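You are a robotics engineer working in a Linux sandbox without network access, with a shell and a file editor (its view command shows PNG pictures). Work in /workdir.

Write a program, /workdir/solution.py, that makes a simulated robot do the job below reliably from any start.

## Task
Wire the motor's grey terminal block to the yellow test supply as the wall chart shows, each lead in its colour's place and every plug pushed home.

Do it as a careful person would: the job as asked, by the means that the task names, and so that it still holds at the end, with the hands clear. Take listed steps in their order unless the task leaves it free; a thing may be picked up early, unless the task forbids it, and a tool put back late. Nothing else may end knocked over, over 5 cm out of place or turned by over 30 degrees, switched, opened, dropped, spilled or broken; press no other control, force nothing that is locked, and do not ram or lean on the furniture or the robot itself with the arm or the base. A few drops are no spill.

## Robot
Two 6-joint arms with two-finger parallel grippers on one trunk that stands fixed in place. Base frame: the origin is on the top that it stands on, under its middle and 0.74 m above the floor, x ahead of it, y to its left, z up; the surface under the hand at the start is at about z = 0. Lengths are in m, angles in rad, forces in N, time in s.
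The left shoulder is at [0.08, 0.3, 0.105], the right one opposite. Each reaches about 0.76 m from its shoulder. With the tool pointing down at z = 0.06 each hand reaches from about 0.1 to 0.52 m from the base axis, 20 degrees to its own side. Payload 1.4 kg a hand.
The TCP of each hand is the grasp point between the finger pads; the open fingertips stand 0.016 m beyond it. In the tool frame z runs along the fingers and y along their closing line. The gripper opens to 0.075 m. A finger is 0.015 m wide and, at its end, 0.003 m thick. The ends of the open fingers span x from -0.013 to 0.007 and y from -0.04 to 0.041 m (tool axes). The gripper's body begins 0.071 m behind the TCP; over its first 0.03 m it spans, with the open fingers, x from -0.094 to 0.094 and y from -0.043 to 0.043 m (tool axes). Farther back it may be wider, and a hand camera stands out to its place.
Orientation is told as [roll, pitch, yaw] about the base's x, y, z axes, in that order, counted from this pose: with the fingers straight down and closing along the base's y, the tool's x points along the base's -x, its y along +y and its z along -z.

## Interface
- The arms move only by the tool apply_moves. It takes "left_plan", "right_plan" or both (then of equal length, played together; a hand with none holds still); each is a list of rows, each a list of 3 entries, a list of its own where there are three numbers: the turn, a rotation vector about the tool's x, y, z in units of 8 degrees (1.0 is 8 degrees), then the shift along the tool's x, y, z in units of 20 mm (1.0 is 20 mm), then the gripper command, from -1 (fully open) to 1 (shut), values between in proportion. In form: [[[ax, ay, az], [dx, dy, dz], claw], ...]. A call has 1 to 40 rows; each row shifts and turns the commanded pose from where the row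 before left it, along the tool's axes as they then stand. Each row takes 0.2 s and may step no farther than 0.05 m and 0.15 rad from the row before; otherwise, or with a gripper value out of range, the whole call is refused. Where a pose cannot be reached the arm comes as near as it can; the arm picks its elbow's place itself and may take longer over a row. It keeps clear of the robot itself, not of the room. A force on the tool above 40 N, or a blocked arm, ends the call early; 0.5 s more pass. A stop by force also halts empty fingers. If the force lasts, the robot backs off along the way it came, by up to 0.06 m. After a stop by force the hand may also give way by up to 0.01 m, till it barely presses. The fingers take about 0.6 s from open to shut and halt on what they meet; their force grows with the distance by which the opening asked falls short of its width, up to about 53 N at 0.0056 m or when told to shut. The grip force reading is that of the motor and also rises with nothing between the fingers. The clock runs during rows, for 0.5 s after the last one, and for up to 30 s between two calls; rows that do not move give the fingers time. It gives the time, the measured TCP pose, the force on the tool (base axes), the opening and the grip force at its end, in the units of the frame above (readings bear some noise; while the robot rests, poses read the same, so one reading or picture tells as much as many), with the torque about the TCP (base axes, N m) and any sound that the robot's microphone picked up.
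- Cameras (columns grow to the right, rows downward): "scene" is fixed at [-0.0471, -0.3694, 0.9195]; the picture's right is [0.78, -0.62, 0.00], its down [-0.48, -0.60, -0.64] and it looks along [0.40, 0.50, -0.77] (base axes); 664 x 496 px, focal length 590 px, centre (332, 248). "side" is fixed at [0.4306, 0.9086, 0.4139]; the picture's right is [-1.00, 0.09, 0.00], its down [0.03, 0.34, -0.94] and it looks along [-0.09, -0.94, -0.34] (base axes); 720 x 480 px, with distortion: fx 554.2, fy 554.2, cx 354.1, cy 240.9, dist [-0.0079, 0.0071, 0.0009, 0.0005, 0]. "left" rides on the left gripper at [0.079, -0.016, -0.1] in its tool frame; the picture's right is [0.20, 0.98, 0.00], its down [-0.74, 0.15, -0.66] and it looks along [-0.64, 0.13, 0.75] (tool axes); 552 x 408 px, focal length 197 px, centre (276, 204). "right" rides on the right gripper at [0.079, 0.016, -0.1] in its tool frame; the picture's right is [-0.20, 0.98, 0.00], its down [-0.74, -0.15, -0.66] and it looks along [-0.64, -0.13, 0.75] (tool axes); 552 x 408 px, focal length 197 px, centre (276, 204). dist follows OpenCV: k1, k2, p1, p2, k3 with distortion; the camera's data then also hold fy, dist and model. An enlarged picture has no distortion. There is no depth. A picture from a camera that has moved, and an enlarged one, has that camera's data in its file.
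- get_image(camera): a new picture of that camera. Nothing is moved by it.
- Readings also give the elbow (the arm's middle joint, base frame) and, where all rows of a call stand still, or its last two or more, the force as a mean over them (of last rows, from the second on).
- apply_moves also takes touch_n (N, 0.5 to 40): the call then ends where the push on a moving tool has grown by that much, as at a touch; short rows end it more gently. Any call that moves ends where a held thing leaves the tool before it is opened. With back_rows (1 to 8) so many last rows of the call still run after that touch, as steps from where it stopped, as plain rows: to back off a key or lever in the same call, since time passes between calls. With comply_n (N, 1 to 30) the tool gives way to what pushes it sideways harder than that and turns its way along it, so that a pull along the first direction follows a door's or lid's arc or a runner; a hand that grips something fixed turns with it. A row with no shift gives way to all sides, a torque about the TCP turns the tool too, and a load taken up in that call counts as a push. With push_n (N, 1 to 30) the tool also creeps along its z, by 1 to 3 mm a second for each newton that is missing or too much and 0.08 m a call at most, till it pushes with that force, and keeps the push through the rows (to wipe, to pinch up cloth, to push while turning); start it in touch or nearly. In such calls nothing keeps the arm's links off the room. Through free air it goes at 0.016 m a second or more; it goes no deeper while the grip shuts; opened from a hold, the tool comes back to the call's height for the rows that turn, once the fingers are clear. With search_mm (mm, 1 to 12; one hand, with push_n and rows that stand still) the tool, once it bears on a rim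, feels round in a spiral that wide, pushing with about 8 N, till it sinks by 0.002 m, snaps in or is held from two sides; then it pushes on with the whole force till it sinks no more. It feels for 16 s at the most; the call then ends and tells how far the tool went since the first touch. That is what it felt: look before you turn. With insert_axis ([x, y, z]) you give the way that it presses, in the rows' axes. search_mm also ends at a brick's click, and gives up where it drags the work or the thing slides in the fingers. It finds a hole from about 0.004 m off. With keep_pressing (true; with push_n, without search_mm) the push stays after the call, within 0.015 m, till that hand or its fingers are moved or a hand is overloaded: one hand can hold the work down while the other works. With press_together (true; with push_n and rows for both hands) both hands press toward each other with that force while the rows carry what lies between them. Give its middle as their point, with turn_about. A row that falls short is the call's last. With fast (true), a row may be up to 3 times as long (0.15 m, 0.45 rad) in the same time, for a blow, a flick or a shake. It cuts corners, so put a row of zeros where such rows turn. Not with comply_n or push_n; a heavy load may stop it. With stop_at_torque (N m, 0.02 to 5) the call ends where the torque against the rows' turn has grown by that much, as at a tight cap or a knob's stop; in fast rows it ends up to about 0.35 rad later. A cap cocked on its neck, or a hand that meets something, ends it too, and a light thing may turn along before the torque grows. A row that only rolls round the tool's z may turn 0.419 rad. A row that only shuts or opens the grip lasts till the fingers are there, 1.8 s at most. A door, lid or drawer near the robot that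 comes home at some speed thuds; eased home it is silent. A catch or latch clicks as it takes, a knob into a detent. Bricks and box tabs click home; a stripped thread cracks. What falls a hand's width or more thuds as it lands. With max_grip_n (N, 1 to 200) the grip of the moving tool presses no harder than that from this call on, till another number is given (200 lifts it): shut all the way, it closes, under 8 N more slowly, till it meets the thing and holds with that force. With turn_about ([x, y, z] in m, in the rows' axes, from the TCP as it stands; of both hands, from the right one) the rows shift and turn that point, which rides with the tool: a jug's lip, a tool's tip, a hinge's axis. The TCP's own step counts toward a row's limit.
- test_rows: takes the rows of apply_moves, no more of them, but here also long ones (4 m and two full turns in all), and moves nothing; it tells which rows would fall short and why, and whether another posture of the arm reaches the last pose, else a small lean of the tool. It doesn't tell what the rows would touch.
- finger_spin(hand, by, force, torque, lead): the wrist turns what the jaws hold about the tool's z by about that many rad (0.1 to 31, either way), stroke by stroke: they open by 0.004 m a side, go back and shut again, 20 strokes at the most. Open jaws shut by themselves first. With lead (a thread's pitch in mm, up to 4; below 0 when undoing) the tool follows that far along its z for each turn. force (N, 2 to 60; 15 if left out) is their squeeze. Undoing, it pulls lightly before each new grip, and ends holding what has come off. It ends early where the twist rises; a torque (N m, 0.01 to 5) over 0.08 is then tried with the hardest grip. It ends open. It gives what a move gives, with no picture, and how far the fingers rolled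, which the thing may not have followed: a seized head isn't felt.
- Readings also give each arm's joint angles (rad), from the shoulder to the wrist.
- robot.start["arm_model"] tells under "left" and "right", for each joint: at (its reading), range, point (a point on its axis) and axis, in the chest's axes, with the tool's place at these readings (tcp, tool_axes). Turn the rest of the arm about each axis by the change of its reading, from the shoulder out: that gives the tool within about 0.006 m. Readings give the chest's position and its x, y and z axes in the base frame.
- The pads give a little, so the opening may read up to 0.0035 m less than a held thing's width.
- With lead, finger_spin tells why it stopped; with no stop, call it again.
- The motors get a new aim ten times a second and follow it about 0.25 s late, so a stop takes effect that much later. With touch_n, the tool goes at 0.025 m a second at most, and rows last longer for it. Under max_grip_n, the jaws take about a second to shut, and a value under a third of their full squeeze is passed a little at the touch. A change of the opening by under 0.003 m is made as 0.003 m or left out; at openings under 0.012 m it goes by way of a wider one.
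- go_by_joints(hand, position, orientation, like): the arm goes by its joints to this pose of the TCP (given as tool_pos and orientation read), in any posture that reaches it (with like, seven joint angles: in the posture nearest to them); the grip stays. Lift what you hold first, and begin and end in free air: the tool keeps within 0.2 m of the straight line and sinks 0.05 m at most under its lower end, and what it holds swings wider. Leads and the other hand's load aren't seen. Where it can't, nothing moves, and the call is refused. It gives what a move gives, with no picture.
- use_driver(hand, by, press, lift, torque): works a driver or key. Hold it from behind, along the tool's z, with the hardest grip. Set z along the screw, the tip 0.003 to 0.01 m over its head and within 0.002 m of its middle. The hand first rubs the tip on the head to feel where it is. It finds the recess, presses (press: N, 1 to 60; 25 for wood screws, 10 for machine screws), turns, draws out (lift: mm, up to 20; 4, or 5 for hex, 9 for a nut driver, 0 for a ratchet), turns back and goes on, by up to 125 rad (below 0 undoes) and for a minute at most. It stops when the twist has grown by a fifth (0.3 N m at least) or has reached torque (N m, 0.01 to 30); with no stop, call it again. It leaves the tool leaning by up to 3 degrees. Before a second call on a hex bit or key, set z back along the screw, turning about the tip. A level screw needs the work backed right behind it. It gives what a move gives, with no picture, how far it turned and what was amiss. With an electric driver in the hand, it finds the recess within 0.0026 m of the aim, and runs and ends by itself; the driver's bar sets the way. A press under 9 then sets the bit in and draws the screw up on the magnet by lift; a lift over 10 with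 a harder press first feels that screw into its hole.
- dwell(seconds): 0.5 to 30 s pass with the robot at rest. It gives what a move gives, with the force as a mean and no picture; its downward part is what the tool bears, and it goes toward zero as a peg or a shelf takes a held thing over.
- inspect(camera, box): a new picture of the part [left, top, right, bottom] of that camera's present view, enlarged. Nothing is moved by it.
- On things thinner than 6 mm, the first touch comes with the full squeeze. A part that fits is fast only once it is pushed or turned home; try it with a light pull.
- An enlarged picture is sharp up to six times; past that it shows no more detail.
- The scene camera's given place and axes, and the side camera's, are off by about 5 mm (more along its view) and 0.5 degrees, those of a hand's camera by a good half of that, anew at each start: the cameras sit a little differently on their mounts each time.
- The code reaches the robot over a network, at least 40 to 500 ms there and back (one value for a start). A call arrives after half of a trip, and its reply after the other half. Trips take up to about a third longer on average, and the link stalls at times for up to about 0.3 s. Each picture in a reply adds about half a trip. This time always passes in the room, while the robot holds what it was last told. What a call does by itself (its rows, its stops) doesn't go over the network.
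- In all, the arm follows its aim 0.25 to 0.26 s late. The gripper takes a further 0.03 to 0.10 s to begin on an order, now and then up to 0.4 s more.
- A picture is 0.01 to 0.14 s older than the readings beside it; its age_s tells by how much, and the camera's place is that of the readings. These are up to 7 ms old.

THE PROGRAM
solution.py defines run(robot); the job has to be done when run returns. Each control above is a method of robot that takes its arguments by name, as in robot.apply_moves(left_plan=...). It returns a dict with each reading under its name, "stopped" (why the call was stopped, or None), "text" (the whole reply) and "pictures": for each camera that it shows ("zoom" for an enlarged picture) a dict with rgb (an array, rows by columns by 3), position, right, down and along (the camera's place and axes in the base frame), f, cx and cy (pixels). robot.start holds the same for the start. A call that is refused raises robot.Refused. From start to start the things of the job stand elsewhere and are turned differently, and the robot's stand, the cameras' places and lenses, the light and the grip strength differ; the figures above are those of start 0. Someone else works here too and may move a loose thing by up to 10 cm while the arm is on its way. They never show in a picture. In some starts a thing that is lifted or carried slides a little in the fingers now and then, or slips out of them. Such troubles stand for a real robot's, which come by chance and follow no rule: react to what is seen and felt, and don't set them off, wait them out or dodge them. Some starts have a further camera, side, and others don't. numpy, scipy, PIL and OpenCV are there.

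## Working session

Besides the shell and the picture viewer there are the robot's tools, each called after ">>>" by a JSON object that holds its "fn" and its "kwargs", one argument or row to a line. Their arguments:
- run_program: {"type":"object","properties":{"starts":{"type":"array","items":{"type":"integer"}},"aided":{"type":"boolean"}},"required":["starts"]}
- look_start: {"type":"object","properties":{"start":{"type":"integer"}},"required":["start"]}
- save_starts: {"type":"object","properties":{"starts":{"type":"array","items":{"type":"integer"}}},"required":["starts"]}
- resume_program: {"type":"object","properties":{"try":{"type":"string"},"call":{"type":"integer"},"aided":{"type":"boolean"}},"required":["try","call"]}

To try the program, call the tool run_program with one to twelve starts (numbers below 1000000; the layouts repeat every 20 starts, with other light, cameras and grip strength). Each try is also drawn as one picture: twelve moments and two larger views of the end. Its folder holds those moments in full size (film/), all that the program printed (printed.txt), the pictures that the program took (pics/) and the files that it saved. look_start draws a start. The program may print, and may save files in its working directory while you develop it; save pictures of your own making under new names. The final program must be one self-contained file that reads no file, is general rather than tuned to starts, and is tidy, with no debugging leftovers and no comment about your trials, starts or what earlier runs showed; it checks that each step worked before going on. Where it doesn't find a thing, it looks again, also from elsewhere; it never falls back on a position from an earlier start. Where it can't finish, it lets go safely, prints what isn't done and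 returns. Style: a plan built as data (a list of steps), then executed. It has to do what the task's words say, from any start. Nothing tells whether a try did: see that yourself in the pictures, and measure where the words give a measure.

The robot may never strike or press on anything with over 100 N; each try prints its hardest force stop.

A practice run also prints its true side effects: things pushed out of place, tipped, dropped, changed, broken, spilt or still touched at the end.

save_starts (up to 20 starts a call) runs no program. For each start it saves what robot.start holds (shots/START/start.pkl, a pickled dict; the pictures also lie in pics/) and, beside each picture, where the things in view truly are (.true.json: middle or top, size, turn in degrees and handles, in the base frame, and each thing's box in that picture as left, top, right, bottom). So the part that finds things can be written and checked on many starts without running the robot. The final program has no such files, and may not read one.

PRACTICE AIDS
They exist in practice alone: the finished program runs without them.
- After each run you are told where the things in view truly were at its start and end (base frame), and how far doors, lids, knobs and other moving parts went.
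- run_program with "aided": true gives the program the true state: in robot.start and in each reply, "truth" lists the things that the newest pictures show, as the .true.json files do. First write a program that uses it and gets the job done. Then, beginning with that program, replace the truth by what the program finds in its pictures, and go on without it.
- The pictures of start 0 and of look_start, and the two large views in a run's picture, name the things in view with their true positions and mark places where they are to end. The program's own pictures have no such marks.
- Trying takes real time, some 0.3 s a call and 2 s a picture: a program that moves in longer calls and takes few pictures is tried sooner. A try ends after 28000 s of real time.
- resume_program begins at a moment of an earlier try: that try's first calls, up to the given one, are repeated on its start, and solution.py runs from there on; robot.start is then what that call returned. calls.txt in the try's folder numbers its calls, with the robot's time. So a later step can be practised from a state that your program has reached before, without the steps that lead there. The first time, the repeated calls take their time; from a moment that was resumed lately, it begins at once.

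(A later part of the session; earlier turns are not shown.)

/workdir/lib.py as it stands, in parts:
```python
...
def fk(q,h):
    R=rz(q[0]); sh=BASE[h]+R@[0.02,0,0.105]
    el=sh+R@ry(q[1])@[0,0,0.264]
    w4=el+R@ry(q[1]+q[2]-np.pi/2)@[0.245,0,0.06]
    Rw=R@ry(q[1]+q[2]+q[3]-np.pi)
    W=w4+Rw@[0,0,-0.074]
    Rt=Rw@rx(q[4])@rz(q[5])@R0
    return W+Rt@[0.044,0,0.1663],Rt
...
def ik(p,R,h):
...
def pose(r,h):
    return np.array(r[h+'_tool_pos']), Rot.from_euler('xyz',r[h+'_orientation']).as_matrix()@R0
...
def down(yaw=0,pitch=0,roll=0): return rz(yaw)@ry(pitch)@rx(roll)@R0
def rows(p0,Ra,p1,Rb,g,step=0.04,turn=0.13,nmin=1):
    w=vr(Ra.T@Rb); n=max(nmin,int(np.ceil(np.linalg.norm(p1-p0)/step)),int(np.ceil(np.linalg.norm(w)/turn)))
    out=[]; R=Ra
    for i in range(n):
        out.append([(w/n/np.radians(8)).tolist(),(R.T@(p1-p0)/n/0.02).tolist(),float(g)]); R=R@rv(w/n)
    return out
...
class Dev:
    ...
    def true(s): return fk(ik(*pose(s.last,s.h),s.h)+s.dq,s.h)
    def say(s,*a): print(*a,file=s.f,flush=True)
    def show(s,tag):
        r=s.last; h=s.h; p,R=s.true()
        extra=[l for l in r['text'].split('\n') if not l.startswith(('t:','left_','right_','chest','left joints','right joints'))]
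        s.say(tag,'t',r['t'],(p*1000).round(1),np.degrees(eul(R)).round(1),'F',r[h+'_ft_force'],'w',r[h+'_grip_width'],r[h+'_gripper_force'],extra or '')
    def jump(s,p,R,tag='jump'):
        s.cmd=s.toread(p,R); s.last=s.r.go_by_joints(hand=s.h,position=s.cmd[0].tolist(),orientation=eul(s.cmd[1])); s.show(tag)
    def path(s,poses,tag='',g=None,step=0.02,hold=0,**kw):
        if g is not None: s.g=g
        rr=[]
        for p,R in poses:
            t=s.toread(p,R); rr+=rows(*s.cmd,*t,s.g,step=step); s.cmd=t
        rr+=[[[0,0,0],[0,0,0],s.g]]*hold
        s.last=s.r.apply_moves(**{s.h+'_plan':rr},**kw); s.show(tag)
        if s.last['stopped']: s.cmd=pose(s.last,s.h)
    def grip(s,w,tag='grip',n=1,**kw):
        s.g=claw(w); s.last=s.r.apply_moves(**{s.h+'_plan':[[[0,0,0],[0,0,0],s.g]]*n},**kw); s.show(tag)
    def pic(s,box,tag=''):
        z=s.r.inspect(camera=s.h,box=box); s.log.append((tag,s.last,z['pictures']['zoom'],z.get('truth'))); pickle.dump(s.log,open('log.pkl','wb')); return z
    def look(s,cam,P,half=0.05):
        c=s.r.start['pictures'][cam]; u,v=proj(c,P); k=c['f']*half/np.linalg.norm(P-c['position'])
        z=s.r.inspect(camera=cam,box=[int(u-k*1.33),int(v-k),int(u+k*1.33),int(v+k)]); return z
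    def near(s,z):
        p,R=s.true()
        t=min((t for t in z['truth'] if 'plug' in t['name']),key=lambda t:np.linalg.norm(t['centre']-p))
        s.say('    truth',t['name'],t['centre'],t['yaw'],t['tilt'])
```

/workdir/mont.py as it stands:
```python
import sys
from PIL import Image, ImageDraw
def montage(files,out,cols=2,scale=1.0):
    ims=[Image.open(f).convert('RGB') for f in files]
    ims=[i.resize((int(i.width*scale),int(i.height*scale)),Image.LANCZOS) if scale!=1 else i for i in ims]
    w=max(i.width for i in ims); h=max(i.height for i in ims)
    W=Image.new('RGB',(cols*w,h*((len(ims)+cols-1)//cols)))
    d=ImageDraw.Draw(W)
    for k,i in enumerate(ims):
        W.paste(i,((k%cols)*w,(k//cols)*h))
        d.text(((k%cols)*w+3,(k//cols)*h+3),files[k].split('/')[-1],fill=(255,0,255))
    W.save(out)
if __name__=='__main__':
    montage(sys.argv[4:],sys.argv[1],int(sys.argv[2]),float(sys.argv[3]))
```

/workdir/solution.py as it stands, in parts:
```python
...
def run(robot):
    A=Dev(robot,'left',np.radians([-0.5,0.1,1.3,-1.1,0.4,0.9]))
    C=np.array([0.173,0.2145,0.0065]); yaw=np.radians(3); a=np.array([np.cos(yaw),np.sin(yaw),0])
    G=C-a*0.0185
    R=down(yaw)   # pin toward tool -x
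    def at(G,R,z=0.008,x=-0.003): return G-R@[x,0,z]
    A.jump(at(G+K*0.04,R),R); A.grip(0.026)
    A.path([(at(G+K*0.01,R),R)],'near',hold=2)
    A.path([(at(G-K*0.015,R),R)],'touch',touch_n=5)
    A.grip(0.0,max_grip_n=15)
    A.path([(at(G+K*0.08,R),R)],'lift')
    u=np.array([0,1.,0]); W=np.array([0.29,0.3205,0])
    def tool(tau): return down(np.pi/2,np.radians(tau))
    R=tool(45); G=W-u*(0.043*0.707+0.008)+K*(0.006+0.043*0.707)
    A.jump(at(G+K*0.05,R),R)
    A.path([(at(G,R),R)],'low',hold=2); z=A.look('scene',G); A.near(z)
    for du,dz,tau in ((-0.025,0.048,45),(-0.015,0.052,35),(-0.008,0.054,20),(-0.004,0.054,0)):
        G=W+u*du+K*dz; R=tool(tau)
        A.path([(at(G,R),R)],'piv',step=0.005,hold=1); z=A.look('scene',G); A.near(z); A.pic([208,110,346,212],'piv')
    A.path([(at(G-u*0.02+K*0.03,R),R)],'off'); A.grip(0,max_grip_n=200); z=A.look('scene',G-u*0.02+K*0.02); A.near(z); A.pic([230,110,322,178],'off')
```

```bash
cd /workdir; D=$(ls -d runs/* | tail -1); cat $D/dev.txt;  python3 mont.py v/a.png 4 0.65 $D/pics/*zoom.png
```

```text
jump t 1.6 [151.8 212.4  56.4] [-0.1  0.6  3. ] F [1.5, -0.6, 2.1] w 0.075 0.1 
grip t 2.9 [150.7 213.3  55.7] [-0.2  0.5  3. ] F [1.6, -0.8, 1.5] w 0.0258 0.0 
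near t 4.4 [151.6 212.2  27.6] [-0.6 -0.2  3. ] F [-0.2, 0.5, 1.1] w 0.0258 0.0 
touch t 6.2 [151.4 212.1  11.6] [-0.6  0.   3. ] F [0.5, 0.5, 0.8] w 0.0258 0.1 ["stopped in row 2 (left hand): the force on the tool changed by as much as was asked; the commanded pose now lies on the row's line, as far along as the tool got"]
grip t 8.1 [151.7 212.9  11.3] [-0.3  0.1  3.2] F [-0.7, 0.5, 0.0] w 0.0123 15.3 
lift t 9.8 [150.9 213.4  91.6] [0.3 0.7 2.9] F [0.3, 0.5, -2.9] w 0.0123 15.6 
jump t 11.4 [286.7 283.7  93.9] [ 0.1 44.5 89.5] F [-0.5, -1.4, -0.4] w 0.012 15.0 
low t 13.2 [290.3 286.3  46.4] [-0.5 44.4 89.2] F [-0.1, 0.0, 0.7] w 0.012 15.6 
    truth black plug [0.299, 0.298, 0.03] -2.0 45
piv t 15.2 [290.8 295.4  56.9] [-0.4 45.2 89.7] F [-1.1, -2.5, 0.8] w 0.012 14.7 
    truth black plug [0.299, 0.306, 0.04] -1.0 44
piv t 17.1 [287.3 305.1  60.1] [ 1.2 36.6 90.6] F [-0.2, 0.3, -0.5] w 0.012 14.7 
    truth black plug [0.295, 0.319, 0.044] -2.0 46
piv t 19.3 [289.1 312.1  62.7] [ 0.4 20.7 90.1] F [-0.4, -0.4, -0.7] w 0.012 14.9 
    truth black plug [0.297, 0.33, 0.051] -1.0 62
piv t 21.4 [289.6 313.2  62. ] [ 0.4  0.5 89.8] F [1.3, 0.9, -0.3] w 0.012 15.6 
    truth black plug [0.296, 0.334, 0.057] -1.0 82
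off t 23.2 [289.  292.3  87.3] [ 0.5  0.6 89.8] F [-1.1, 0.4, -2.4] w 0.012 15.5 
grip t 24.1 [289.4 292.9  88.3] [ 0.5  0.3 89.7] F [-0.4, 1.2, -1.3] w 0.0115 60.1 
    truth black plug [0.295, 0.314, 0.083] -1.0 82
```

View /workdir/v/a.png

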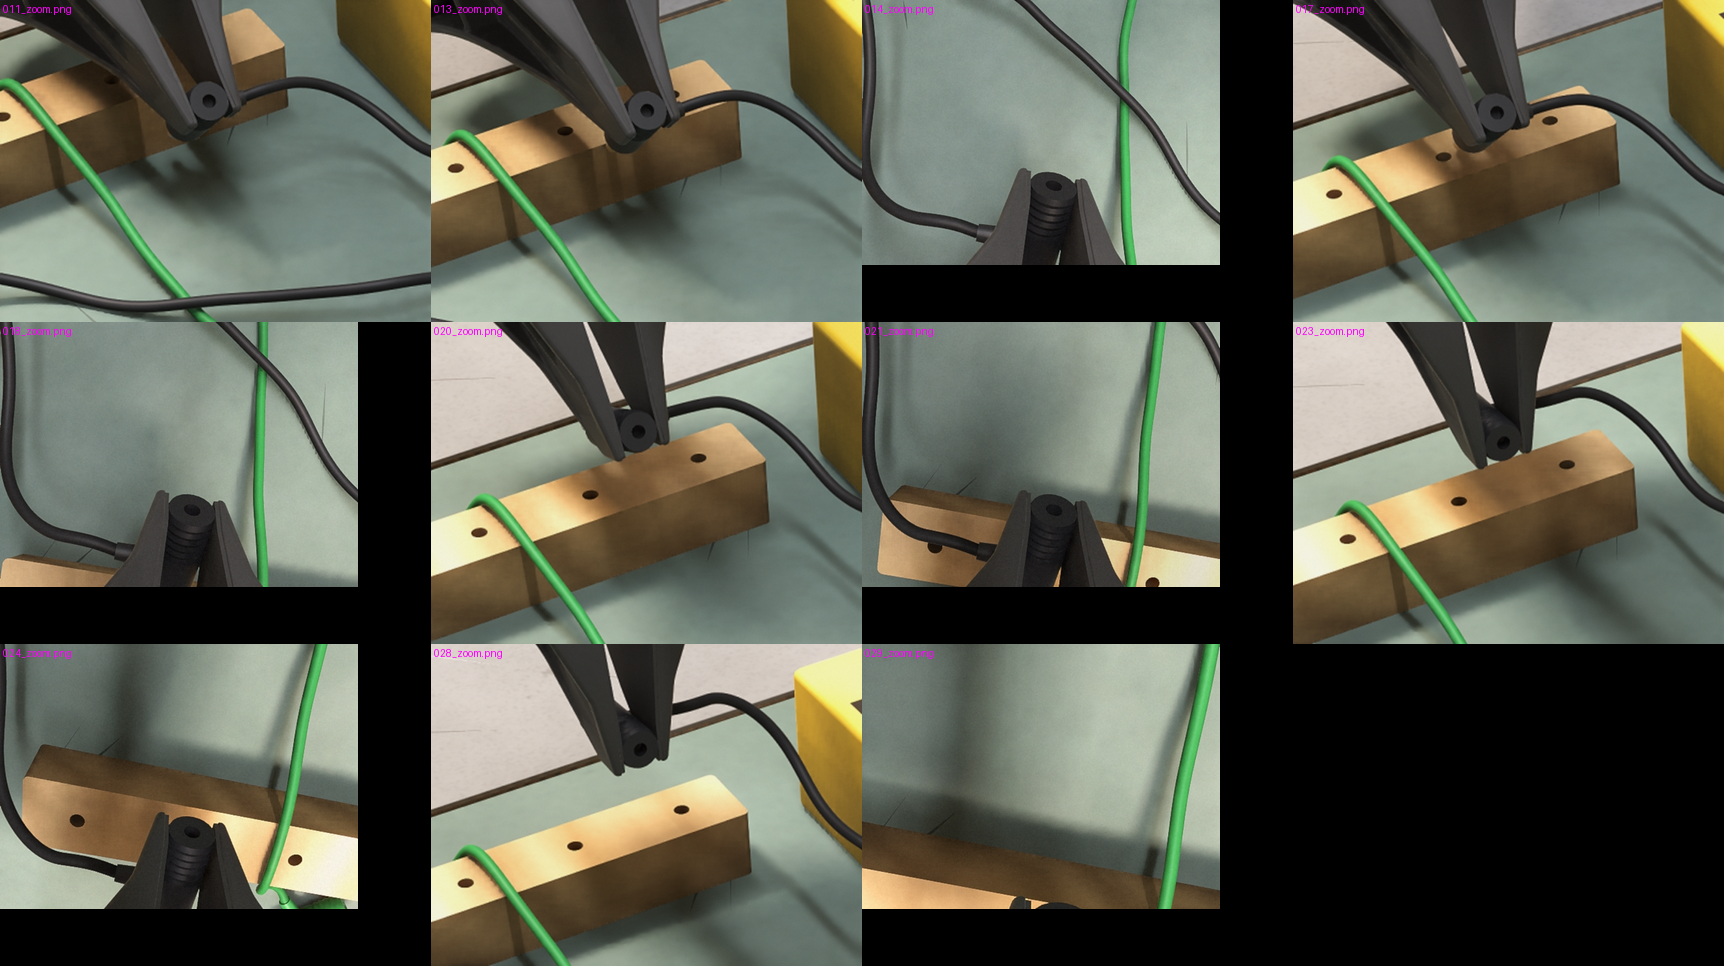

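```bash
cd /workdir; python3 - <<'EOF'
s=open('solution.py').read()
i=s.index("    R=tool(45)")
s=s[:i]+'''    L=0.043
    def at(G,R,z=0.0045,x=-0.003): return G-R@[x,0,z]
    def Gof(b,gap=0): b=np.radians(b); return W-u*(L*np.cos(b)+0.002+gap)+K*(0.008+L*np.sin(b))
    R=tool(45); G=Gof(45,0.008)
    A.jump(at(G+K*0.05,R),R)
    A.path([(at(G,R),R)],'low',hold=2); z=A.look('scene',G); A.near(z)
    for b,tau in ((45,45),(60,45),(75,35),(85,20),(90,0)):
        G=Gof(b); R=tool(tau)
        A.path([(at(G,R),R)],'piv',step=0.005,hold=1); z=A.look('side',G); A.near(z); A.pic([208,110,346,212],'piv')
    A.path([(at(G-u*0.02+K*0.03,R),R)],'off'); A.grip(0,max_grip_n=200); z=A.look('scene',G-u*0.02+K*0.02); A.near(z); A.pic([230,110,322,178],'off')
'''
open('solution.py','w').write(s)
EOF
```

```text
(no output)
```

>>> {"fn": "run_program", "kwargs": {
  "starts": [1],
  "aided": true
}}

```text
start 1: the program ran to its end; ended at 27 s after 28 calls; force stops 0; side effects: black lead b is still touched; picture: runs/007_start1/film.png
truly, at the start (base frame, m): black lead middle [0.232, 0.179, 0.006]; black plug middle [0.174, 0.316, 0.007], turned -43.0 degrees; black plug middle [0.173, 0.21, 0.007], turned -87.0 degrees; green lead middle [0.261, 0.178, 0.008]; green plug middle [0.233, 0.381, 0.007], turned -46.0 degrees; green plug middle [0.237, -0.008, 0.006], turned -13.0 degrees; brown lead middle [0.123, -0.04, 0.005]; brown plug middle [0.056, 0.163, 0.006], turned -88.0 degrees; brown plug middle [0.195, -0.179, 0.008], turned -81.0 degrees; blue lead middle [0.273, -0.057, 0.008]; blue plug middle [0.152, -0.03, 0.006], turned 135.0 degrees; blue plug middle [0.401, -0.195, 0.007], turned 179.0 degrees; inlet filter middle [0.415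, -0.25, 0.014], turned -90.0 degrees; valve diaphragm middle [0.35, -0.275, 0.007], turned 90.0 degrees; valve plunger middle [0.337, -0.21, 0.019], turned 90.0 degrees; valve diaphragm middle [0.29, -0.275, 0.007], turned 90.0 degrees
truly, at the end (base frame, m): black lead middle [0.304, 0.253, 0.028]; black plug middle [0.167, 0.323, 0.009], turned -41.0 degrees; black plug middle [0.295, 0.31, 0.068], turned 12.0 degrees; green lead middle [0.261, 0.179, 0.007]; green plug middle [0.233, 0.381, 0.007], turned -46.0 degrees; green plug middle [0.237, -0.008, 0.006], turned -12.0 degrees; brown lead middle [0.123, -0.04, 0.005]; brown plug middle [0.056, 0.163, 0.006], turned -88.0 degrees; brown plug middle [0.195, -0.179, 0.008], turned -81.0 degrees; blue lead middle [0.273, -0.057, 0.008]; blue plug middle [0.152, -0.03, 0.006], turned 135.0 degrees; blue plug middle [0.401, -0.195, 0.007], turned 179.0 degrees; inlet filter middle [0.415, -0.25, 0.014], turned -90.0 degrees; valve diaphragm middle [0.35, -0.275, 0.007], turned 90.0 degrees; valve plunger middle [0.337, -0.21, 0.019], turned 90.0 degrees; valve diaphragm middle [0.29, -0.275, 0.007], turned 90.0 degrees
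```

```bash
cd /workdir; D=$(ls -d runs/* | tail -1); tail -n +7 $D/dev.txt;  python3 mont.py v/a.png 4 0.55 $(ls $D/pics/*zoom.png | tail -12)
```

```text
jump t 11.4 [286.7 279.4  93. ] [ 0.3 44.8 89.6] F [-1.8, -2.3, -1.2] w 0.012 16.0 
low t 13.1 [289.6 281.4  45.9] [-0.3 44.6 89.2] F [-0.3, -0.1, 1.1] w 0.012 15.6 
    truth black plug [0.299, 0.293, 0.03] -2.0 45
piv t 14.8 [289.6 287.2  43.9] [-0.1 45.  90. ] F [-1.2, -1.8, 0.1] w 0.012 14.7 
    truth black plug [0.299, 0.298, 0.028] -1.0 45
piv t 16.9 [290.7 295.3  51.3] [-0.2 45.2 90. ] F [-1.0, -3.1, 0.0] w 0.012 15.9 
    truth black plug [0.299, 0.306, 0.035] -1.0 44
piv t 19.0 [288.9 301.2  58.2] [ 0.7 37.5 90.9] F [1.8, -1.0, -0.8] w 0.012 14.1 
    truth black plug [0.297, 0.311, 0.04] 7.0 31
piv t 21.1 [287.5 301.8  60.5] [ 0.8 24.1 90. ] F [1.8, -0.4, 0.3] w 0.012 14.7 
    truth black plug [0.295, 0.311, 0.044] 12.0 31
piv t 23.3 [288.  299.3  59.1] [ 0.4  5.3 89.4] F [0.4, -3.1, -0.1] w 0.0118 13.9 
    truth black plug [0.295, 0.31, 0.044] 12.0 34
off t 25.0 [288.4 294.6  81. ] [ 0.3  1.  89.9] F [-0.4, 0.9, -1.6] w 0.0118 13.0 
grip t 26.4 [288.8 295.2  82.5] [ 0.4  0.7 89.8] F [0.1, 1.3, -1.2] w 0.0112 60.4 
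    truth black plug [0.295, 0.31, 0.068] 12.0 39
```

View /workdir/v/a.png

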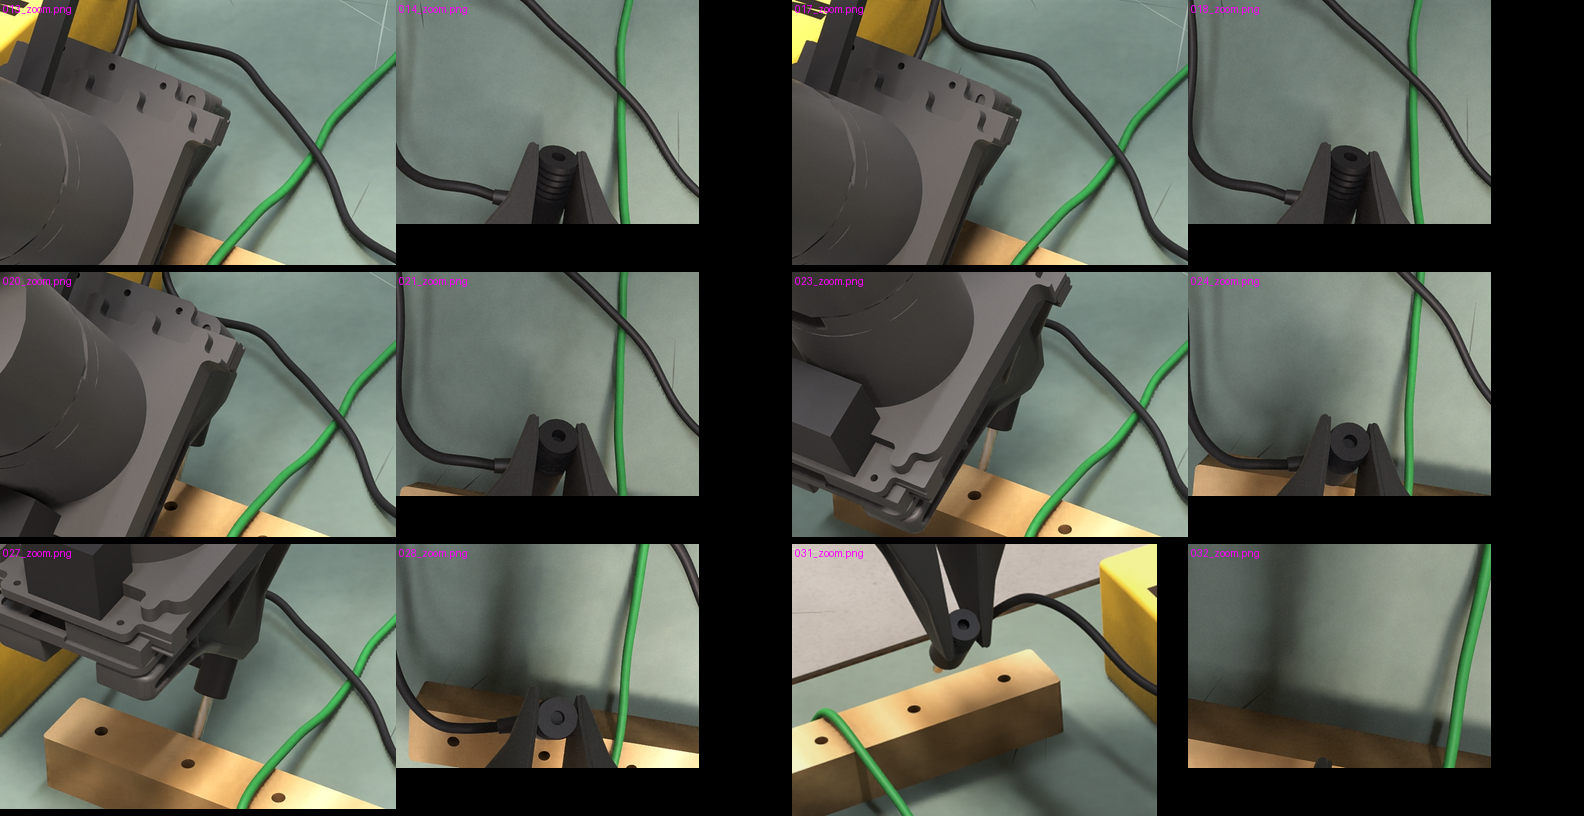

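```bash
cd /workdir
cat > solution.py <<'EOF'
import sys; sys.path.insert(0,'/workdir')
from lib import *
def run(robot):
    A=Dev(robot,'left'); h='left'
    p0=np.array([0.38,0.12,0.11]); R=down(np.radians(-40),np.radians(-10))
    A.jump(p0,R); q0=ik(p0,R,h)
    def go(qs,tag,hold=0):
        rr=[]
        for q in qs:
            t=fk(q,h); rr+=rows(*A.cmd,*t,-1); A.cmd=t
        rr+=[[[0,0,0],[0,0,0],-1]]*hold
        A.last=robot.apply_moves(left_plan=rr); p,Rm=pose(A.last,h); qm=ik(p,Rm,h)
        A.say(tag,'q',((qm-q0)*1000).round(0),'err',((qm-q)*1000).round(0),((p-t[0])*1000).round(1),A.last[h+'_ft_force'])
    for d in (30,35,40,40,30,20,10,0,-5,-10,-12,-14,-50,0):
        go([q0+d/1000],str(d))
    go([q0],'hold',hold=5)
    rng=np.random.default_rng(0)
    band=np.array([8,10,10,12,12,12])/1000
    for rep in (1,2):
      for k in range(4):
        qt=q0+rng.normal(size=6)*0.015
        amps=[2.5,-2,1.6,-1.3,1.1,-.9,.7,-.5,.3,0] 
        go([qt+band*a for a in amps for _ in range(rep)],'dither%d'%rep)
EOF
```

```text
(no output)
```

>>> {"fn": "run_program", "kwargs": {
  "starts": [1,0],
  "aided": true
}}

```text
start 1: the program ran to its end; ended at 50 s after 24 calls; force stops 0; side effects: none; picture: runs/008_start1/film.png
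truly, at the start (base frame, m): black lead middle [0.232, 0.179, 0.006]; black plug middle [0.174, 0.316, 0.007], turned -43.0 degrees; black plug middle [0.173, 0.21, 0.007], turned -87.0 degrees; green lead middle [0.261, 0.178, 0.008]; green plug middle [0.233, 0.381, 0.007], turned -46.0 degrees; green plug middle [0.237, -0.008, 0.006], turned -13.0 degrees; brown lead middle [0.123, -0.04, 0.005]; brown plug middle [0.056, 0.163, 0.006], turned -88.0 degrees; brown plug middle [0.195, -0.179, 0.008], turned -81.0 degrees; blue lead middle [0.273, -0.057, 0.008]; blue plug middle [0.152, -0.03, 0.006], turned 135.0 degrees; blue plug middle [0.401, -0.195, 0.007], turned 179.0 degrees; inlet filter middle [0.415, -0.25, 0.014], turned -90.0 degrees; valve diaphragm middle [0.35, -0.275, 0.007], turned 90.0 degrees; valve plunger middle [0.337, -0.21, 0.019], turned 90.0 degrees; valve diaphragm middle [0.29, -0.275, 0.007], turned 90.0 degrees
truly, at the end (base frame, m): black lead middle [0.232, 0.179, 0.006]; black plug middle [0.174, 0.316, 0.007], turned -43.0 degrees; black plug middle [0.173, 0.21, 0.007], turned -87.0 degrees; green lead middle [0.261, 0.178, 0.008]; green plug middle [0.233, 0.381, 0.007], turned -46.0 degrees; green plug middle [0.237, -0.008, 0.006], turned -13.0 degrees; brown lead middle [0.123, -0.04, 0.005]; brown plug middle [0.056, 0.163, 0.006], turned -88.0 degrees; brown plug middle [0.195, -0.179, 0.008], turned -81.0 degrees; blue lead middle [0.273, -0.057, 0.008]; blue plug middle [0.152, -0.03, 0.006], turned 135.0 degrees; blue plug middle [0.401, -0.195, 0.007], turned 179.0 degrees; inlet filter middle [0.415, -0.25, 0.014], turned -90.0 degrees; valve diaphragm middle [0.35, -0.275, 0.007], turned 90.0 degrees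; valve plunger middle [0.337, -0.21, 0.019], turned 90.0 degrees; valve diaphragm middle [0.29, -0.275, 0.007], turned 90.0 degrees

start 0: the program ran to its end; ended at 47 s after 24 calls; force stops 0; side effects: none; picture: runs/008_start0/film.png
truly, at the start (base frame, m): black lead middle [0.14, 0.167, 0.002]; black plug middle [0.145, 0.347, 0.006], turned 152.0 degrees; black plug middle [0.154, -0.049, 0.006], turned 72.0 degrees; green lead middle [0.156, 0.215, 0.011]; green plug middle [0.22, 0.353, 0.006], turned 112.0 degrees; green plug middle [0.106, 0.017, 0.007], turned 41.0 degrees; brown lead middle [0.244, 0.049, 0.006]; brown plug middle [0.189, 0.211, 0.007], turned -120.0 degrees; brown plug middle [0.185, -0.084, 0.007], turned 36.0 degrees; blue lead middle [0.246, 0.197, 0.005]; blue plug middle [0.298, 0.318, 0.007], turned 35.0 degrees; blue plug middle [0.084, 0.096, 0.007], turned 65.0 degrees; inlet filter middle [0.365, -0.3, 0.014], turned -90.0 degrees; valve diaphragm middle [0.3, -0.325, 0.007], turned 90.0 degrees; valve plunger middle [0.287, -0.26, 0.019], turned 90.0 degrees; valve plunger middle [0.245, -0.26, 0.019], turned 90.0 degrees
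truly, at the end (base frame, m): black lead middle [0.14, 0.167, 0.002]; black plug middle [0.145, 0.347, 0.006], turned 152.0 degrees; black plug middle [0.154, -0.049, 0.006], turned 72.0 degrees; green lead middle [0.156, 0.215, 0.011]; green plug middle [0.22, 0.353, 0.006], turned 112.0 degrees; green plug middle [0.106, 0.017, 0.007], turned 41.0 degrees; brown lead middle [0.244, 0.049, 0.006]; brown plug middle [0.189, 0.211, 0.007], turned -120.0 degrees; brown plug middle [0.185, -0.084, 0.007], turned 36.0 degrees; blue lead middle [0.246, 0.197, 0.005]; blue plug middle [0.298, 0.318, 0.007], turned 35.0 degrees; blue plug middle [0.084, 0.096, 0.007], turned 65.0 degrees; inlet filter middle [0.365, -0.3, 0.014], turned -90.0 degrees; valve diaphragm middle [0.3, -0.325, 0.007], turned 90.0 degrees; valve plunger middle [0.287, -0.26, 0.019], turned 90.0 degrees; valve plunger middle [0.245, -0.26, 0.019], turned 90.0 degrees
```

```bash
cd /workdir; cat runs/008*/dev.txt
```

```text
jump t 1.1 [379.8 119.5 105.4] [ -0.2  -8.9 -39.6] F [0.6, -1.4, -0.6] w 0.075 0.2 
30 q [22. 20. 23. 19. 19. 28.] err [ -8. -10.  -7. -11. -11.  -2.] [ 1.8 -6.1  4.7] [2.2, -0.9, 2.2]
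35 q [29. 22. 28. 24. 24. 28.] err [ -6. -13.  -7. -11. -11.  -7.] [ 2.5 -5.4  5.6] [0.8, 0.6, 0.2]
40 q [35. 28. 35. 31. 34. 33.] err [ -5. -12.  -5.  -9.  -6.  -7.] [ 2.1 -4.1  4.9] [0.7, -0.1, 1.0]
40 q [35. 28. 35. 31. 32. 32.] err [ -5. -12.  -5.  -9.  -8.  -8.] [ 2.1 -4.1  4.8] [-0.9, -0.4, 0.6]
30 q [31. 28. 33. 30. 30. 32.] err [ 1. -2.  3.  0.  0.  2.] [-0.5  0.6 -0. ] [0.5, -0.5, 0.6]
20 q [24. 27. 34. 21. 29. 28.] err [ 4.  7. 14.  1.  9.  8.] [-2.4  4.1 -5.5] [-1.7, 1.0, -2.0]
10 q [14. 24. 21. 18. 21. 20.] err [ 4. 14. 11.  8. 11. 10.] [-3.1  4.9 -7.4] [0.5, 0.7, -2.5]
0 q [ 6. 13. 13. 13. 10.  7.] err [ 6. 13. 13. 13. 10.  7.] [-3.9  6.4 -7.6] [3.8, -1.8, 0.1]
-5 q [2. 3. 8. 3. 3. 1.] err [ 7.  8. 13.  8.  8.  6.] [-2.6  5.6 -5.9] [3.4, -0.9, 0.6]
-10 q [-7. -0.  6. -1.  2. -5.] err [ 3. 10. 16.  9. 12.  5.] [-3.6  5.4 -7.4] [1.1, -1.0, -0.3]
-12 q [-7. -1.  2. -2. -4. -8.] err [ 5. 11. 14. 10.  8.  4.] [-3.5  5.4 -7.5] [-2.3, 2.0, -2.4]
-14 q [-12.  -1.  -8.  -3.  -5. -12.] err [ 2. 13.  6. 11.  9.  2.] [-2.4  4.1 -6.1] [1.6, 0.7, 0.4]
-50 q [-48. -40. -34. -39. -39. -43.] err [ 2. 10. 16. 11. 11.  7.] [-3.5  5.  -8.3] [-2.2, 2.3, -2.0]
0 q [ -5. -20.  -9.  -8. -12.  -6.] err [ -5. -20.  -9.  -8. -12.  -6.] [ 1.6 -4.9  9.4] [0.7, 0.1, 1.8]
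hold q [ -5. -21.  -8.  -9. -12.  -6.] err [ -5. -21.  -8.  -9. -12.  -6.] [ 1.5 -4.9  9.2] [0.3, -0.1, 1.2]
dither1 q [  1.  -0.   5.   5. -10.   4.] err [-0.  2. -4.  4. -2. -1.] [-0.1 -0.4  0.5] [-2.4, 1.3, -0.4]
dither1 q [ 21.  17.  -9. -13.  -8.   0.] err [ 2.  3.  1.  6.  1. -0.] [-1.2  1.6 -1.4] [0.2, -1.1, 0.0]
dither1 q [-35.   1. -22.  -8.  -6.  -3.] err [ 0.  4. -3.  3.  2.  2.] [ 0.2  0.3 -0.7] [2.9, -3.6, 2.1]
dither1 q [ 11.  18. -11.  25. -13.   4.] err [ 4.  2. -9.  5. -3. -2.] [1.5 0.5 1.4] [2.4, -0.5, 1.3]
dither2 q [ 14.  10. -14. -13.  -8.   2.] err [ 1.  9. -3.  1. -1. -1.] [ 0.5 -0.  -2.4] [1.6, -0.4, 1.4]
dither2 q [-15.  -1.  -6.  11.   4.   8.] err [-0.  2. -4.  3.  1.  3.] [ 0.2 -0.2  0.1] [0.3, -0.7, 0.5]
dither2 q [-10.  -5.  15.  25. -18.  21.] err [-0. -3.  3.  2.  1. -2.] [-1.   0.8  0.2] [-1.5, 1.7, -2.2]
dither2 q [20.  8.  8. -4. 24. 31.] err [ 0. -3.  4.  0.  2.  2.] [-0.9  0.7  0.1] [-1.1, 1.1, -0.4]
jump t 1.2 [380.4 119.2 106.6] [ -0.2  -9.2 -39.5] F [4.3, -3.4, 2.6] w 0.075 0.1 
30 q [27. 19. 31. 19. 20. 22.] err [ -3. -11.   1. -11. -10.  -8.] [ 1.1 -3.3  3.1] [2.5, -2.3, 0.9]
35 q [32. 22. 30. 25. 26. 25.] err [ -3. -13.  -5. -10.  -9. -10.] [ 2.4 -3.7  5.1] [-0.3, -1.3, 0.4]
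40 q [35. 33. 35. 37. 33. 31.] err [-5. -7. -5. -3. -7. -9.] [ 0.8 -3.4  3.4] [-1.2, 0.3, 0.1]
40 q [35. 33. 34. 37. 33. 31.] err [-5. -7. -6. -3. -7. -9.] [ 0.9 -3.5  3.4] [-1.1, 0.7, -0.1]
30 q [30. 34. 33. 37. 32. 31.] err [-0.  4.  3.  7.  2.  1.] [-2.   1.3 -1.6] [-4.1, 1.8, -1.7]
20 q [24. 31. 22. 32. 26. 25.] err [ 4. 11.  2. 12.  6.  5.] [-2.1  3.6 -3.8] [2.3, -1.6, 0.3]
10 q [15. 29. 18. 22. 17. 19.] err [ 5. 19.  8. 12.  7.  9.] [-3.3  4.7 -8.1] [-1.0, 0.2, -1.9]
0 q [ 6. 18.  7. 11.  6.  9.] err [ 6. 18.  7. 11.  6.  9.] [-2.4  4.7 -8. ] [0.1, 0.5, -1.8]
-5 q [-1.  8.  1.  4.  2.  0.] err [ 4. 13.  6.  9.  7.  5.] [-1.9  4.1 -6.1] [3.2, -1.0, 1.0]
-10 q [-5.  4. -3.  1. -6. -4.] err [ 5. 14.  7. 11.  4.  6.] [-2.6  4.2 -6.8] [0.7, -0.9, -0.7]
-12 q [-9.  2. -3.  0. -6. -5.] err [ 3. 14.  9. 12.  6.  7.] [-3.4  4.1 -7.1] [2.5, -2.0, 0.1]
-14 q [-11.  -5.  -4.  -9.  -8. -11.] err [ 3.  9. 10.  5.  6.  3.] [-2.1  3.5 -5.5] [1.0, -0.5, 0.6]
-50 q [-45. -38. -36. -42. -42. -41.] err [ 5. 12. 14.  8.  8.  9.] [-2.2  5.  -8.5] [-1.5, 0.9, -1.2]
0 q [ -9. -14.  -5.  -6.  -4.  -4.] err [ -9. -14.  -5.  -6.  -4.  -4.] [ 0.5 -4.4  6.3] [-0.5, -0.8, 1.5]
hold q [ -8. -15.  -5.  -6.  -4.  -4.] err [ -8. -15.  -5.  -6.  -4.  -4.] [ 0.4 -4.3  6.3] [-0.6, -0.1, 0.8]
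dither1 q [  4.  -2.   8.   4. -10.   3.] err [ 2.  0. -2.  3. -2. -2.] [0.  0.5 0.3] [-0.2, 0.2, -0.4]
dither1 q [ 21.  17. -15. -14. -10.   5.] err [ 1.  2. -4.  5. -1.  4.] [-0.3  0.2  0.2] [0.5, -0.1, -0.2]
dither1 q [-34.  -1. -15. -11. -11.  -7.] err [ 1.  3.  3.  0. -3. -2.] [-0.7  0.3 -1.8] [0.4, -1.3, -0.1]
dither1 q [  9.  12.   5.  20. -12.   4.] err [ 2. -3.  7. -0. -2. -1.] [-1.   1.2 -0.5] [2.2, -1.9, 0.7]
dither2 q [ 13.   5. -10. -13.  -7.   2.] err [-0.  3.  1.  1. -0. -1.] [-0.4  0.2 -1.3] [0.4, -0.1, 0.2]
dither2 q [-16.  -4.   1.   9.   4.   6.] err [-1. -1.  3.  1.  1.  1.] [-1.   0.3 -0.5] [-0.6, -0.1, -0.1]
dither2 q [ -8.  -5.  10.  25. -20.  21.] err [ 2. -3. -2.  3. -1. -2.] [0.1 0.6 1.5] [0.3, 0.3, 0.6]
dither2 q [18. 10. 10. -8. 23. 28.] err [-2. -2.  6. -3.  1. -1.] [-0.9  0.  -0.8] [-1.6, 1.4, -1.3]
```

```bash
cd /workdir
cat >> lib.py <<'EOF'
BAND=np.array([5,13,9,10,9,7])/1000
def _settle(s,p,R,tag='settle',amps=(1.8,-1.6,1.3,-1.1,.9,-.7,.4,0),sg=np.array([1,1,-1,1,-1,1])):
    qt=ik(np.asarray(p,float),R,s.h)-s.dq; rr=[]
    for a in amps:
        t=fk(qt+a*BAND*sg,s.h); rr+=rows(*s.cmd,*t,s.g); s.cmd=t
    s.last=s.r.apply_moves(**{s.h+'_plan':rr}); s.show(tag); s.say('    err',((s.true()[0]-p)*1000).round(1))
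Dev.settle=_settle
EOF
cat > solution.py <<'EOF'
import sys; sys.path.insert(0,'/workdir')
from lib import *
K=np.array([0,0,1.])
def run(robot):
    A=Dev(robot,'left',np.radians([-0.5,0.1,1.3,-1.1,0.4,0.9]))
    def at(G,R,z=0.0045,x=-0.003): return G-R@[x,0,z]
    for C,byaw,pyaw,sg,S in (((0.173,0.21),-87,3,-1,(0.4124,0.1132-0.042,0.0362)),((0.237,-0.008),-13,77,1,(0.4124,0.3146-0.084,0.052))):
        d=lambda y:np.array([np.cos(np.radians(y)),np.sin(np.radians(y)),0])
        G=np.r_[C,0.0065]-d(byaw)*0.0045-d(pyaw)*0.0185
        R=down(np.radians(pyaw if sg<0 else pyaw-180))
        A.jump(at(G+K*0.06,R),R); A.grip(0.026); A.pic([184,70,368,206],'above')
        A.settle(at(G+K*0.02,R),R); A.pic([208,110,346,212],'near')
        A.path([(at(G-K*0.015,R),R)],'touch',touch_n=5)
        A.grip(0.0,max_grip_n=6)
        A.path([(at(G+K*0.08,R),R)],'lift'); A.pic([230,130,322,198],'lifted')
        u=np.array([0,1.,0]); W=np.array([0.29,0.325,0]); L=0.043
        def tool(tau): return down(-sg*np.pi/2,-sg*np.radians(tau))
        def Gof(b,gap=0): b=np.radians(b); return W-u*(L*np.cos(b)+0.002+gap)+K*(0.005+L*np.sin(b))
        R=tool(45); G=Gof(45,0.008)
        A.jump(at(G+K*0.05,R),R)
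        A.path([(at(G,R),R)],'low',hold=2); z=A.look('scene',G); A.near(z)
        end=sg*12
        for b,tau in ((45,45),(60,45),(75,35),(85,20),(95,end+5)):
            G=Gof(b); R=tool(tau)
            A.path([(at(G,R),R)],'piv',step=0.005); A.say('   lag',((A.true()[0]-at(G,R))*1000).round(1)); A.near(A.pic([230,130,322,198],'piv'))
        A.grip(0,max_grip_n=200)
        A.path([(at(G-u*0.02+K*0.05,R),R)],'off');  z=A.look('scene',G-u*0.02+K*0.04); A.near(z); A.pic([230,120,322,188],'off')
        R=down(np.radians(-45),np.radians(-12)); S=np.array(S)
        A.jump(at(S+K*(L+0.03),R),R); A.pic([138,10,414,214],'hover'); A.pic([230,110,322,178],'hover')
        A.settle(at(S+K*(L+0.008),R),R); A.pic([230,110,322,178],'hover'); A.near(A.look('scene',S+K*.02,0.04))
        if sg<0:
            R=down(); A.jump([0.25,0.15,0.1],R); A.jump([0.25,0.15,0.06],R); A.grip(0.03); A.jump([0.25,0.15,0.1],R)
EOF
```

```text
(no output)
```

>>> {"fn": "run_program", "kwargs": {
  "starts": [1],
  "aided": true
}}

```text
start 1: the program ran to its end; ended at 67 s after 68 calls; force stops 0; side effects: green lead b is still touched; picture: runs/009_start1/film.png
truly, at the start (base frame, m): black lead middle [0.232, 0.179, 0.006]; black plug middle [0.174, 0.316, 0.007], turned -43.0 degrees; black plug middle [0.173, 0.21, 0.007], turned -87.0 degrees; green lead middle [0.261, 0.178, 0.008]; green plug middle [0.233, 0.381, 0.007], turned -46.0 degrees; green plug middle [0.237, -0.008, 0.006], turned -13.0 degrees; brown lead middle [0.123, -0.04, 0.005]; brown plug middle [0.056, 0.163, 0.006], turned -88.0 degrees; brown plug middle [0.195, -0.179, 0.008], turned -81.0 degrees; blue lead middle [0.273, -0.057, 0.008]; blue plug middle [0.152, -0.03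, 0.006], turned 135.0 degrees; blue plug middle [0.401, -0.195, 0.007], turned 179.0 degrees; inlet filter middle [0.415, -0.25, 0.014], turned -90.0 degrees; valve diaphragm middle [0.35, -0.275, 0.007], turned 90.0 degrees; valve plunger middle [0.337, -0.21, 0.019], turned 90.0 degrees; valve diaphragm middle [0.29, -0.275, 0.007], turned 90.0 degrees
truly, at the end (base frame, m): black lead middle [0.292, 0.236, 0.013]; black plug middle [0.161, 0.312, 0.008], turned -5.0 degrees; black plug middle [0.239, 0.226, 0.009], turned -32.0 degrees; green lead middle [0.322, 0.254, 0.035]; green plug middle [0.229, 0.391, 0.007], turned -35.0 degrees; green plug middle [0.419, 0.234, 0.084], turned 30.0 degrees; brown lead middle [0.123, -0.04, 0.005]; brown plug middle [0.056, 0.163, 0.006], turned -88.0 degrees; brown plug middle [0.195, -0.179, 0.008], turned -81.0 degrees; blue lead middle [0.358, 0.119, 0.013]; blue plug middle [0.337, 0.313, 0.023], turned -21.0 degrees; blue plug middle [0.349, -0.093, 0.007], turned 121.0 degrees; inlet filter middle [0.415, -0.25, 0.014], turned -90.0 degrees; valve diaphragm middle [0.35, -0.275, 0.007], turned 90.0 degrees; valve plunger middle [0.337, -0.21, 0.019], turned 90.0 degrees; valve diaphragm middle [0.29, -0.275, 0.007], turned 90.0 degrees
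```

```bash
cd /workdir; D=$(ls -d runs/* | tail -1); grep -v -e ^jump $D/dev.txt | cut -c1-110;  python3 mont.py v/a.png 4 0.7 $(ls $D/pics/*zoom.png | sed -n '10p;11p;13p;14,15p;17,18p;24,26p;28,30p')
```

```text
grip t 2.8 [151.4 212.1  73.5] [-0.4  0.6  2.9] F [0.8, 0.5, 0.5] w 0.0258 0.1 
settle t 5.5 [151.3 212.7  31.7] [-0.   0.1  2.9] F [0.1, 0.2, -0.2] w 0.0258 0.0 
    err [ 0.  -0.7  0.7]
touch t 7.8 [151.7 212.3  11.5] [-0.   0.1  2.9] F [0.1, 0.7, 0.9] w 0.0258 0.1 ["stopped in row 2 (left hand)
grip t 10.2 [151.8 212.5  11.5] [-0.   0.1  3. ] F [-1.1, -0.2, 1.5] w 0.0123 6.9 
lift t 11.9 [150.8 214.1  87.5] [0.3 0.5 3. ] F [-0.5, 0.3, -1.3] w 0.0123 7.2 
low t 15.6 [289.4 285.9  42.9] [-0.8 44.3 88.8] F [-0.2, 0.0, 0.8] w 0.0126 7.9 
    truth black plug [0.299, 0.297, 0.027] -2.0 45
piv t 17.0 [289.6 291.3  40.9] [-0.5 44.8 89.6] F [-1.0, -1.4, 0.9] w 0.0123 7.0 
   lag [-0.4 -2.3  0.2]
    truth black plug [0.299, 0.302, 0.024] -2.0 45
piv t 18.7 [289.3 297.3  49.1] [ 0.1 45.7 90. ] F [0.1, -3.0, -0.2] w 0.0123 7.0 
   lag [-0.7 -5.3  1.5]
    truth black plug [0.298, 0.307, 0.032] -2.0 41
piv t 20.3 [286.9 306.1  54. ] [ 1.2 37.7 90.9] F [-0.1, -1.4, -1.1] w 0.0123 6.6 
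   lag [-3.1 -5.9  2.1]
    truth black plug [0.295, 0.313, 0.035] -3.0 23
piv t 21.9 [288.4 312.9  55.3] [ 0.5 22.4 90.1] F [1.8, 1.3, -0.1] w 0.0123 6.4 
   lag [-1.6 -5.1  2.2]
    truth black plug [0.296, 0.316, 0.036] -16.0 12
piv t 23.8 [288.2 314.9  53.2] [ 0.5 -4.1 89.5] F [0.9, -1.6, 0.5] w 0.0123 5.9 
   lag [-1.8 -8.3  1.3]
    truth black plug [0.295, 0.318, 0.034] -16.0 6
grip t 25.0 [288.3 315.   53.1] [ 0.5 -4.2 89.4] F [1.4, -0.2, 0.6] w 0.0112 59.6 
off t 26.3 [288.8 301.8  96.7] [ 0.6 -6.  89.7] F [0.1, 0.8, -0.6] w 0.0112 60.4 
    truth black plug [0.295, 0.307, 0.078] -15.0 8
settle t 31.4 [409.3  74.9  90.2] [ -0.2 -11.8 -44.8] F [-3.2, 1.3, -1.7] w 0.0112 60.0 
    err [-0.4  1.  -0.8]
    truth black plug [0.411, 0.068, 0.071] -149.0 15
grip t 35.4 [250.1 149.7  63. ] [ 0.1 -0.4 -0.6] F [1.4, -0.2, 1.1] w 0.0302 0.1 
grip t 38.7 [228.5 -22.7  73.5] [   0.5   -0.5 -102.8] F [-1.9, 2.1, 0.1] w 0.0263 0.1 
settle t 41.5 [229.  -22.6  31.7] [   0.     0.1 -103. ] F [-1.1, 1.0, -0.6] w 0.0263 0.0 
    err [-0.2 -0.5  0.7]
touch t 44.0 [229.6 -23.7  13.8] [   0.4   -0.4 -103. ] F [0.3, -0.7, 0.8] w 0.0263 0.1 ["stopped in row 2 (le
grip t 45.7 [229.  -22.3  13.7] [   0.1   -0.2 -102.9] F [-1.4, 0.4, 0.2] w 0.0123 5.8 
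lift t 47.2 [229.1 -19.7  83.6] [  -1.     1.4 -103. ] F [-1.3, 3.4, -2.2] w 0.0123 5.9 
low t 51.1 [291.5 289.7  40.2] [  0.5 -45.  -90.3] F [0.4, -1.5, 1.9] w 0.0123 5.4 
    truth green plug [0.302, 0.299, 0.025] -6.0 45
piv t 52.6 [291.4 294.   37.8] [  1.  -45.3 -90.7] F [-2.0, -3.0, -0.1] w 0.0123 5.4 
   lag [ 1.4 -3.9  1.3]
    truth green plug [0.302, 0.303, 0.023] -6.0 45
piv t 54.0 [290.9 294.3  38. ] [  0.5 -45.5 -90.2] F [-1.1, -3.5, -0.2] w 0.0123 5.5 ['left hand out of reach,
   lag [  0.9 -12.5  -5.3]
    truth green plug [0.301, 0.303, 0.023] -6.0 45
piv t 55.7 [286.1 300.4  44.1] [ -1.5 -37.6 -88.6] F [0.5, -1.3, -2.0] w 0.0123 5.6 
   lag [ -3.9 -16.5  -4.4]
    truth green plug [0.296, 0.306, 0.026] -12.0 34
piv t 57.3 [292.2 308.   46.8] [  0.2 -22.3 -90.1] F [3.9, -0.5, 4.2] w 0.0123 6.1 
   lag [  2.2 -15.6  -4.2]
    truth blue plug [0.29, 0.323, 0.028] -44.0 75
piv t 58.7 [292.4 317.9  46.8] [  0.  -18.6 -89.7] F [3.4, 1.1, 1.4] w 0.0123 6.2 
   lag [  2.4 -13.   -4.5]
    truth blue plug [0.289, 0.327, 0.027] -38.0 85
grip t 60.5 [292.2 318.6  46.7] [  0.  -18.3 -89.7] F [2.0, -0.8, 0.5] w 0.0115 55.7 
off t 61.8 [290.8 300.8  92.5] [ -0.5 -17.6 -89.5] F [0.1, 0.5, -2.6] w 0.0115 55.0 
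    truth green plug [0.298, 0.292, 0.07] -14.0 7
settle t 66.7 [408.6 233.9 106.4] [ -0.3 -11.8 -45. ] F [-0.6, 0.6, -0.3] w 0.0115 55.9 
    err [-1.1  0.6 -0.4]
    truth green plug [0.419, 0.234, 0.084] 30.0 2
```

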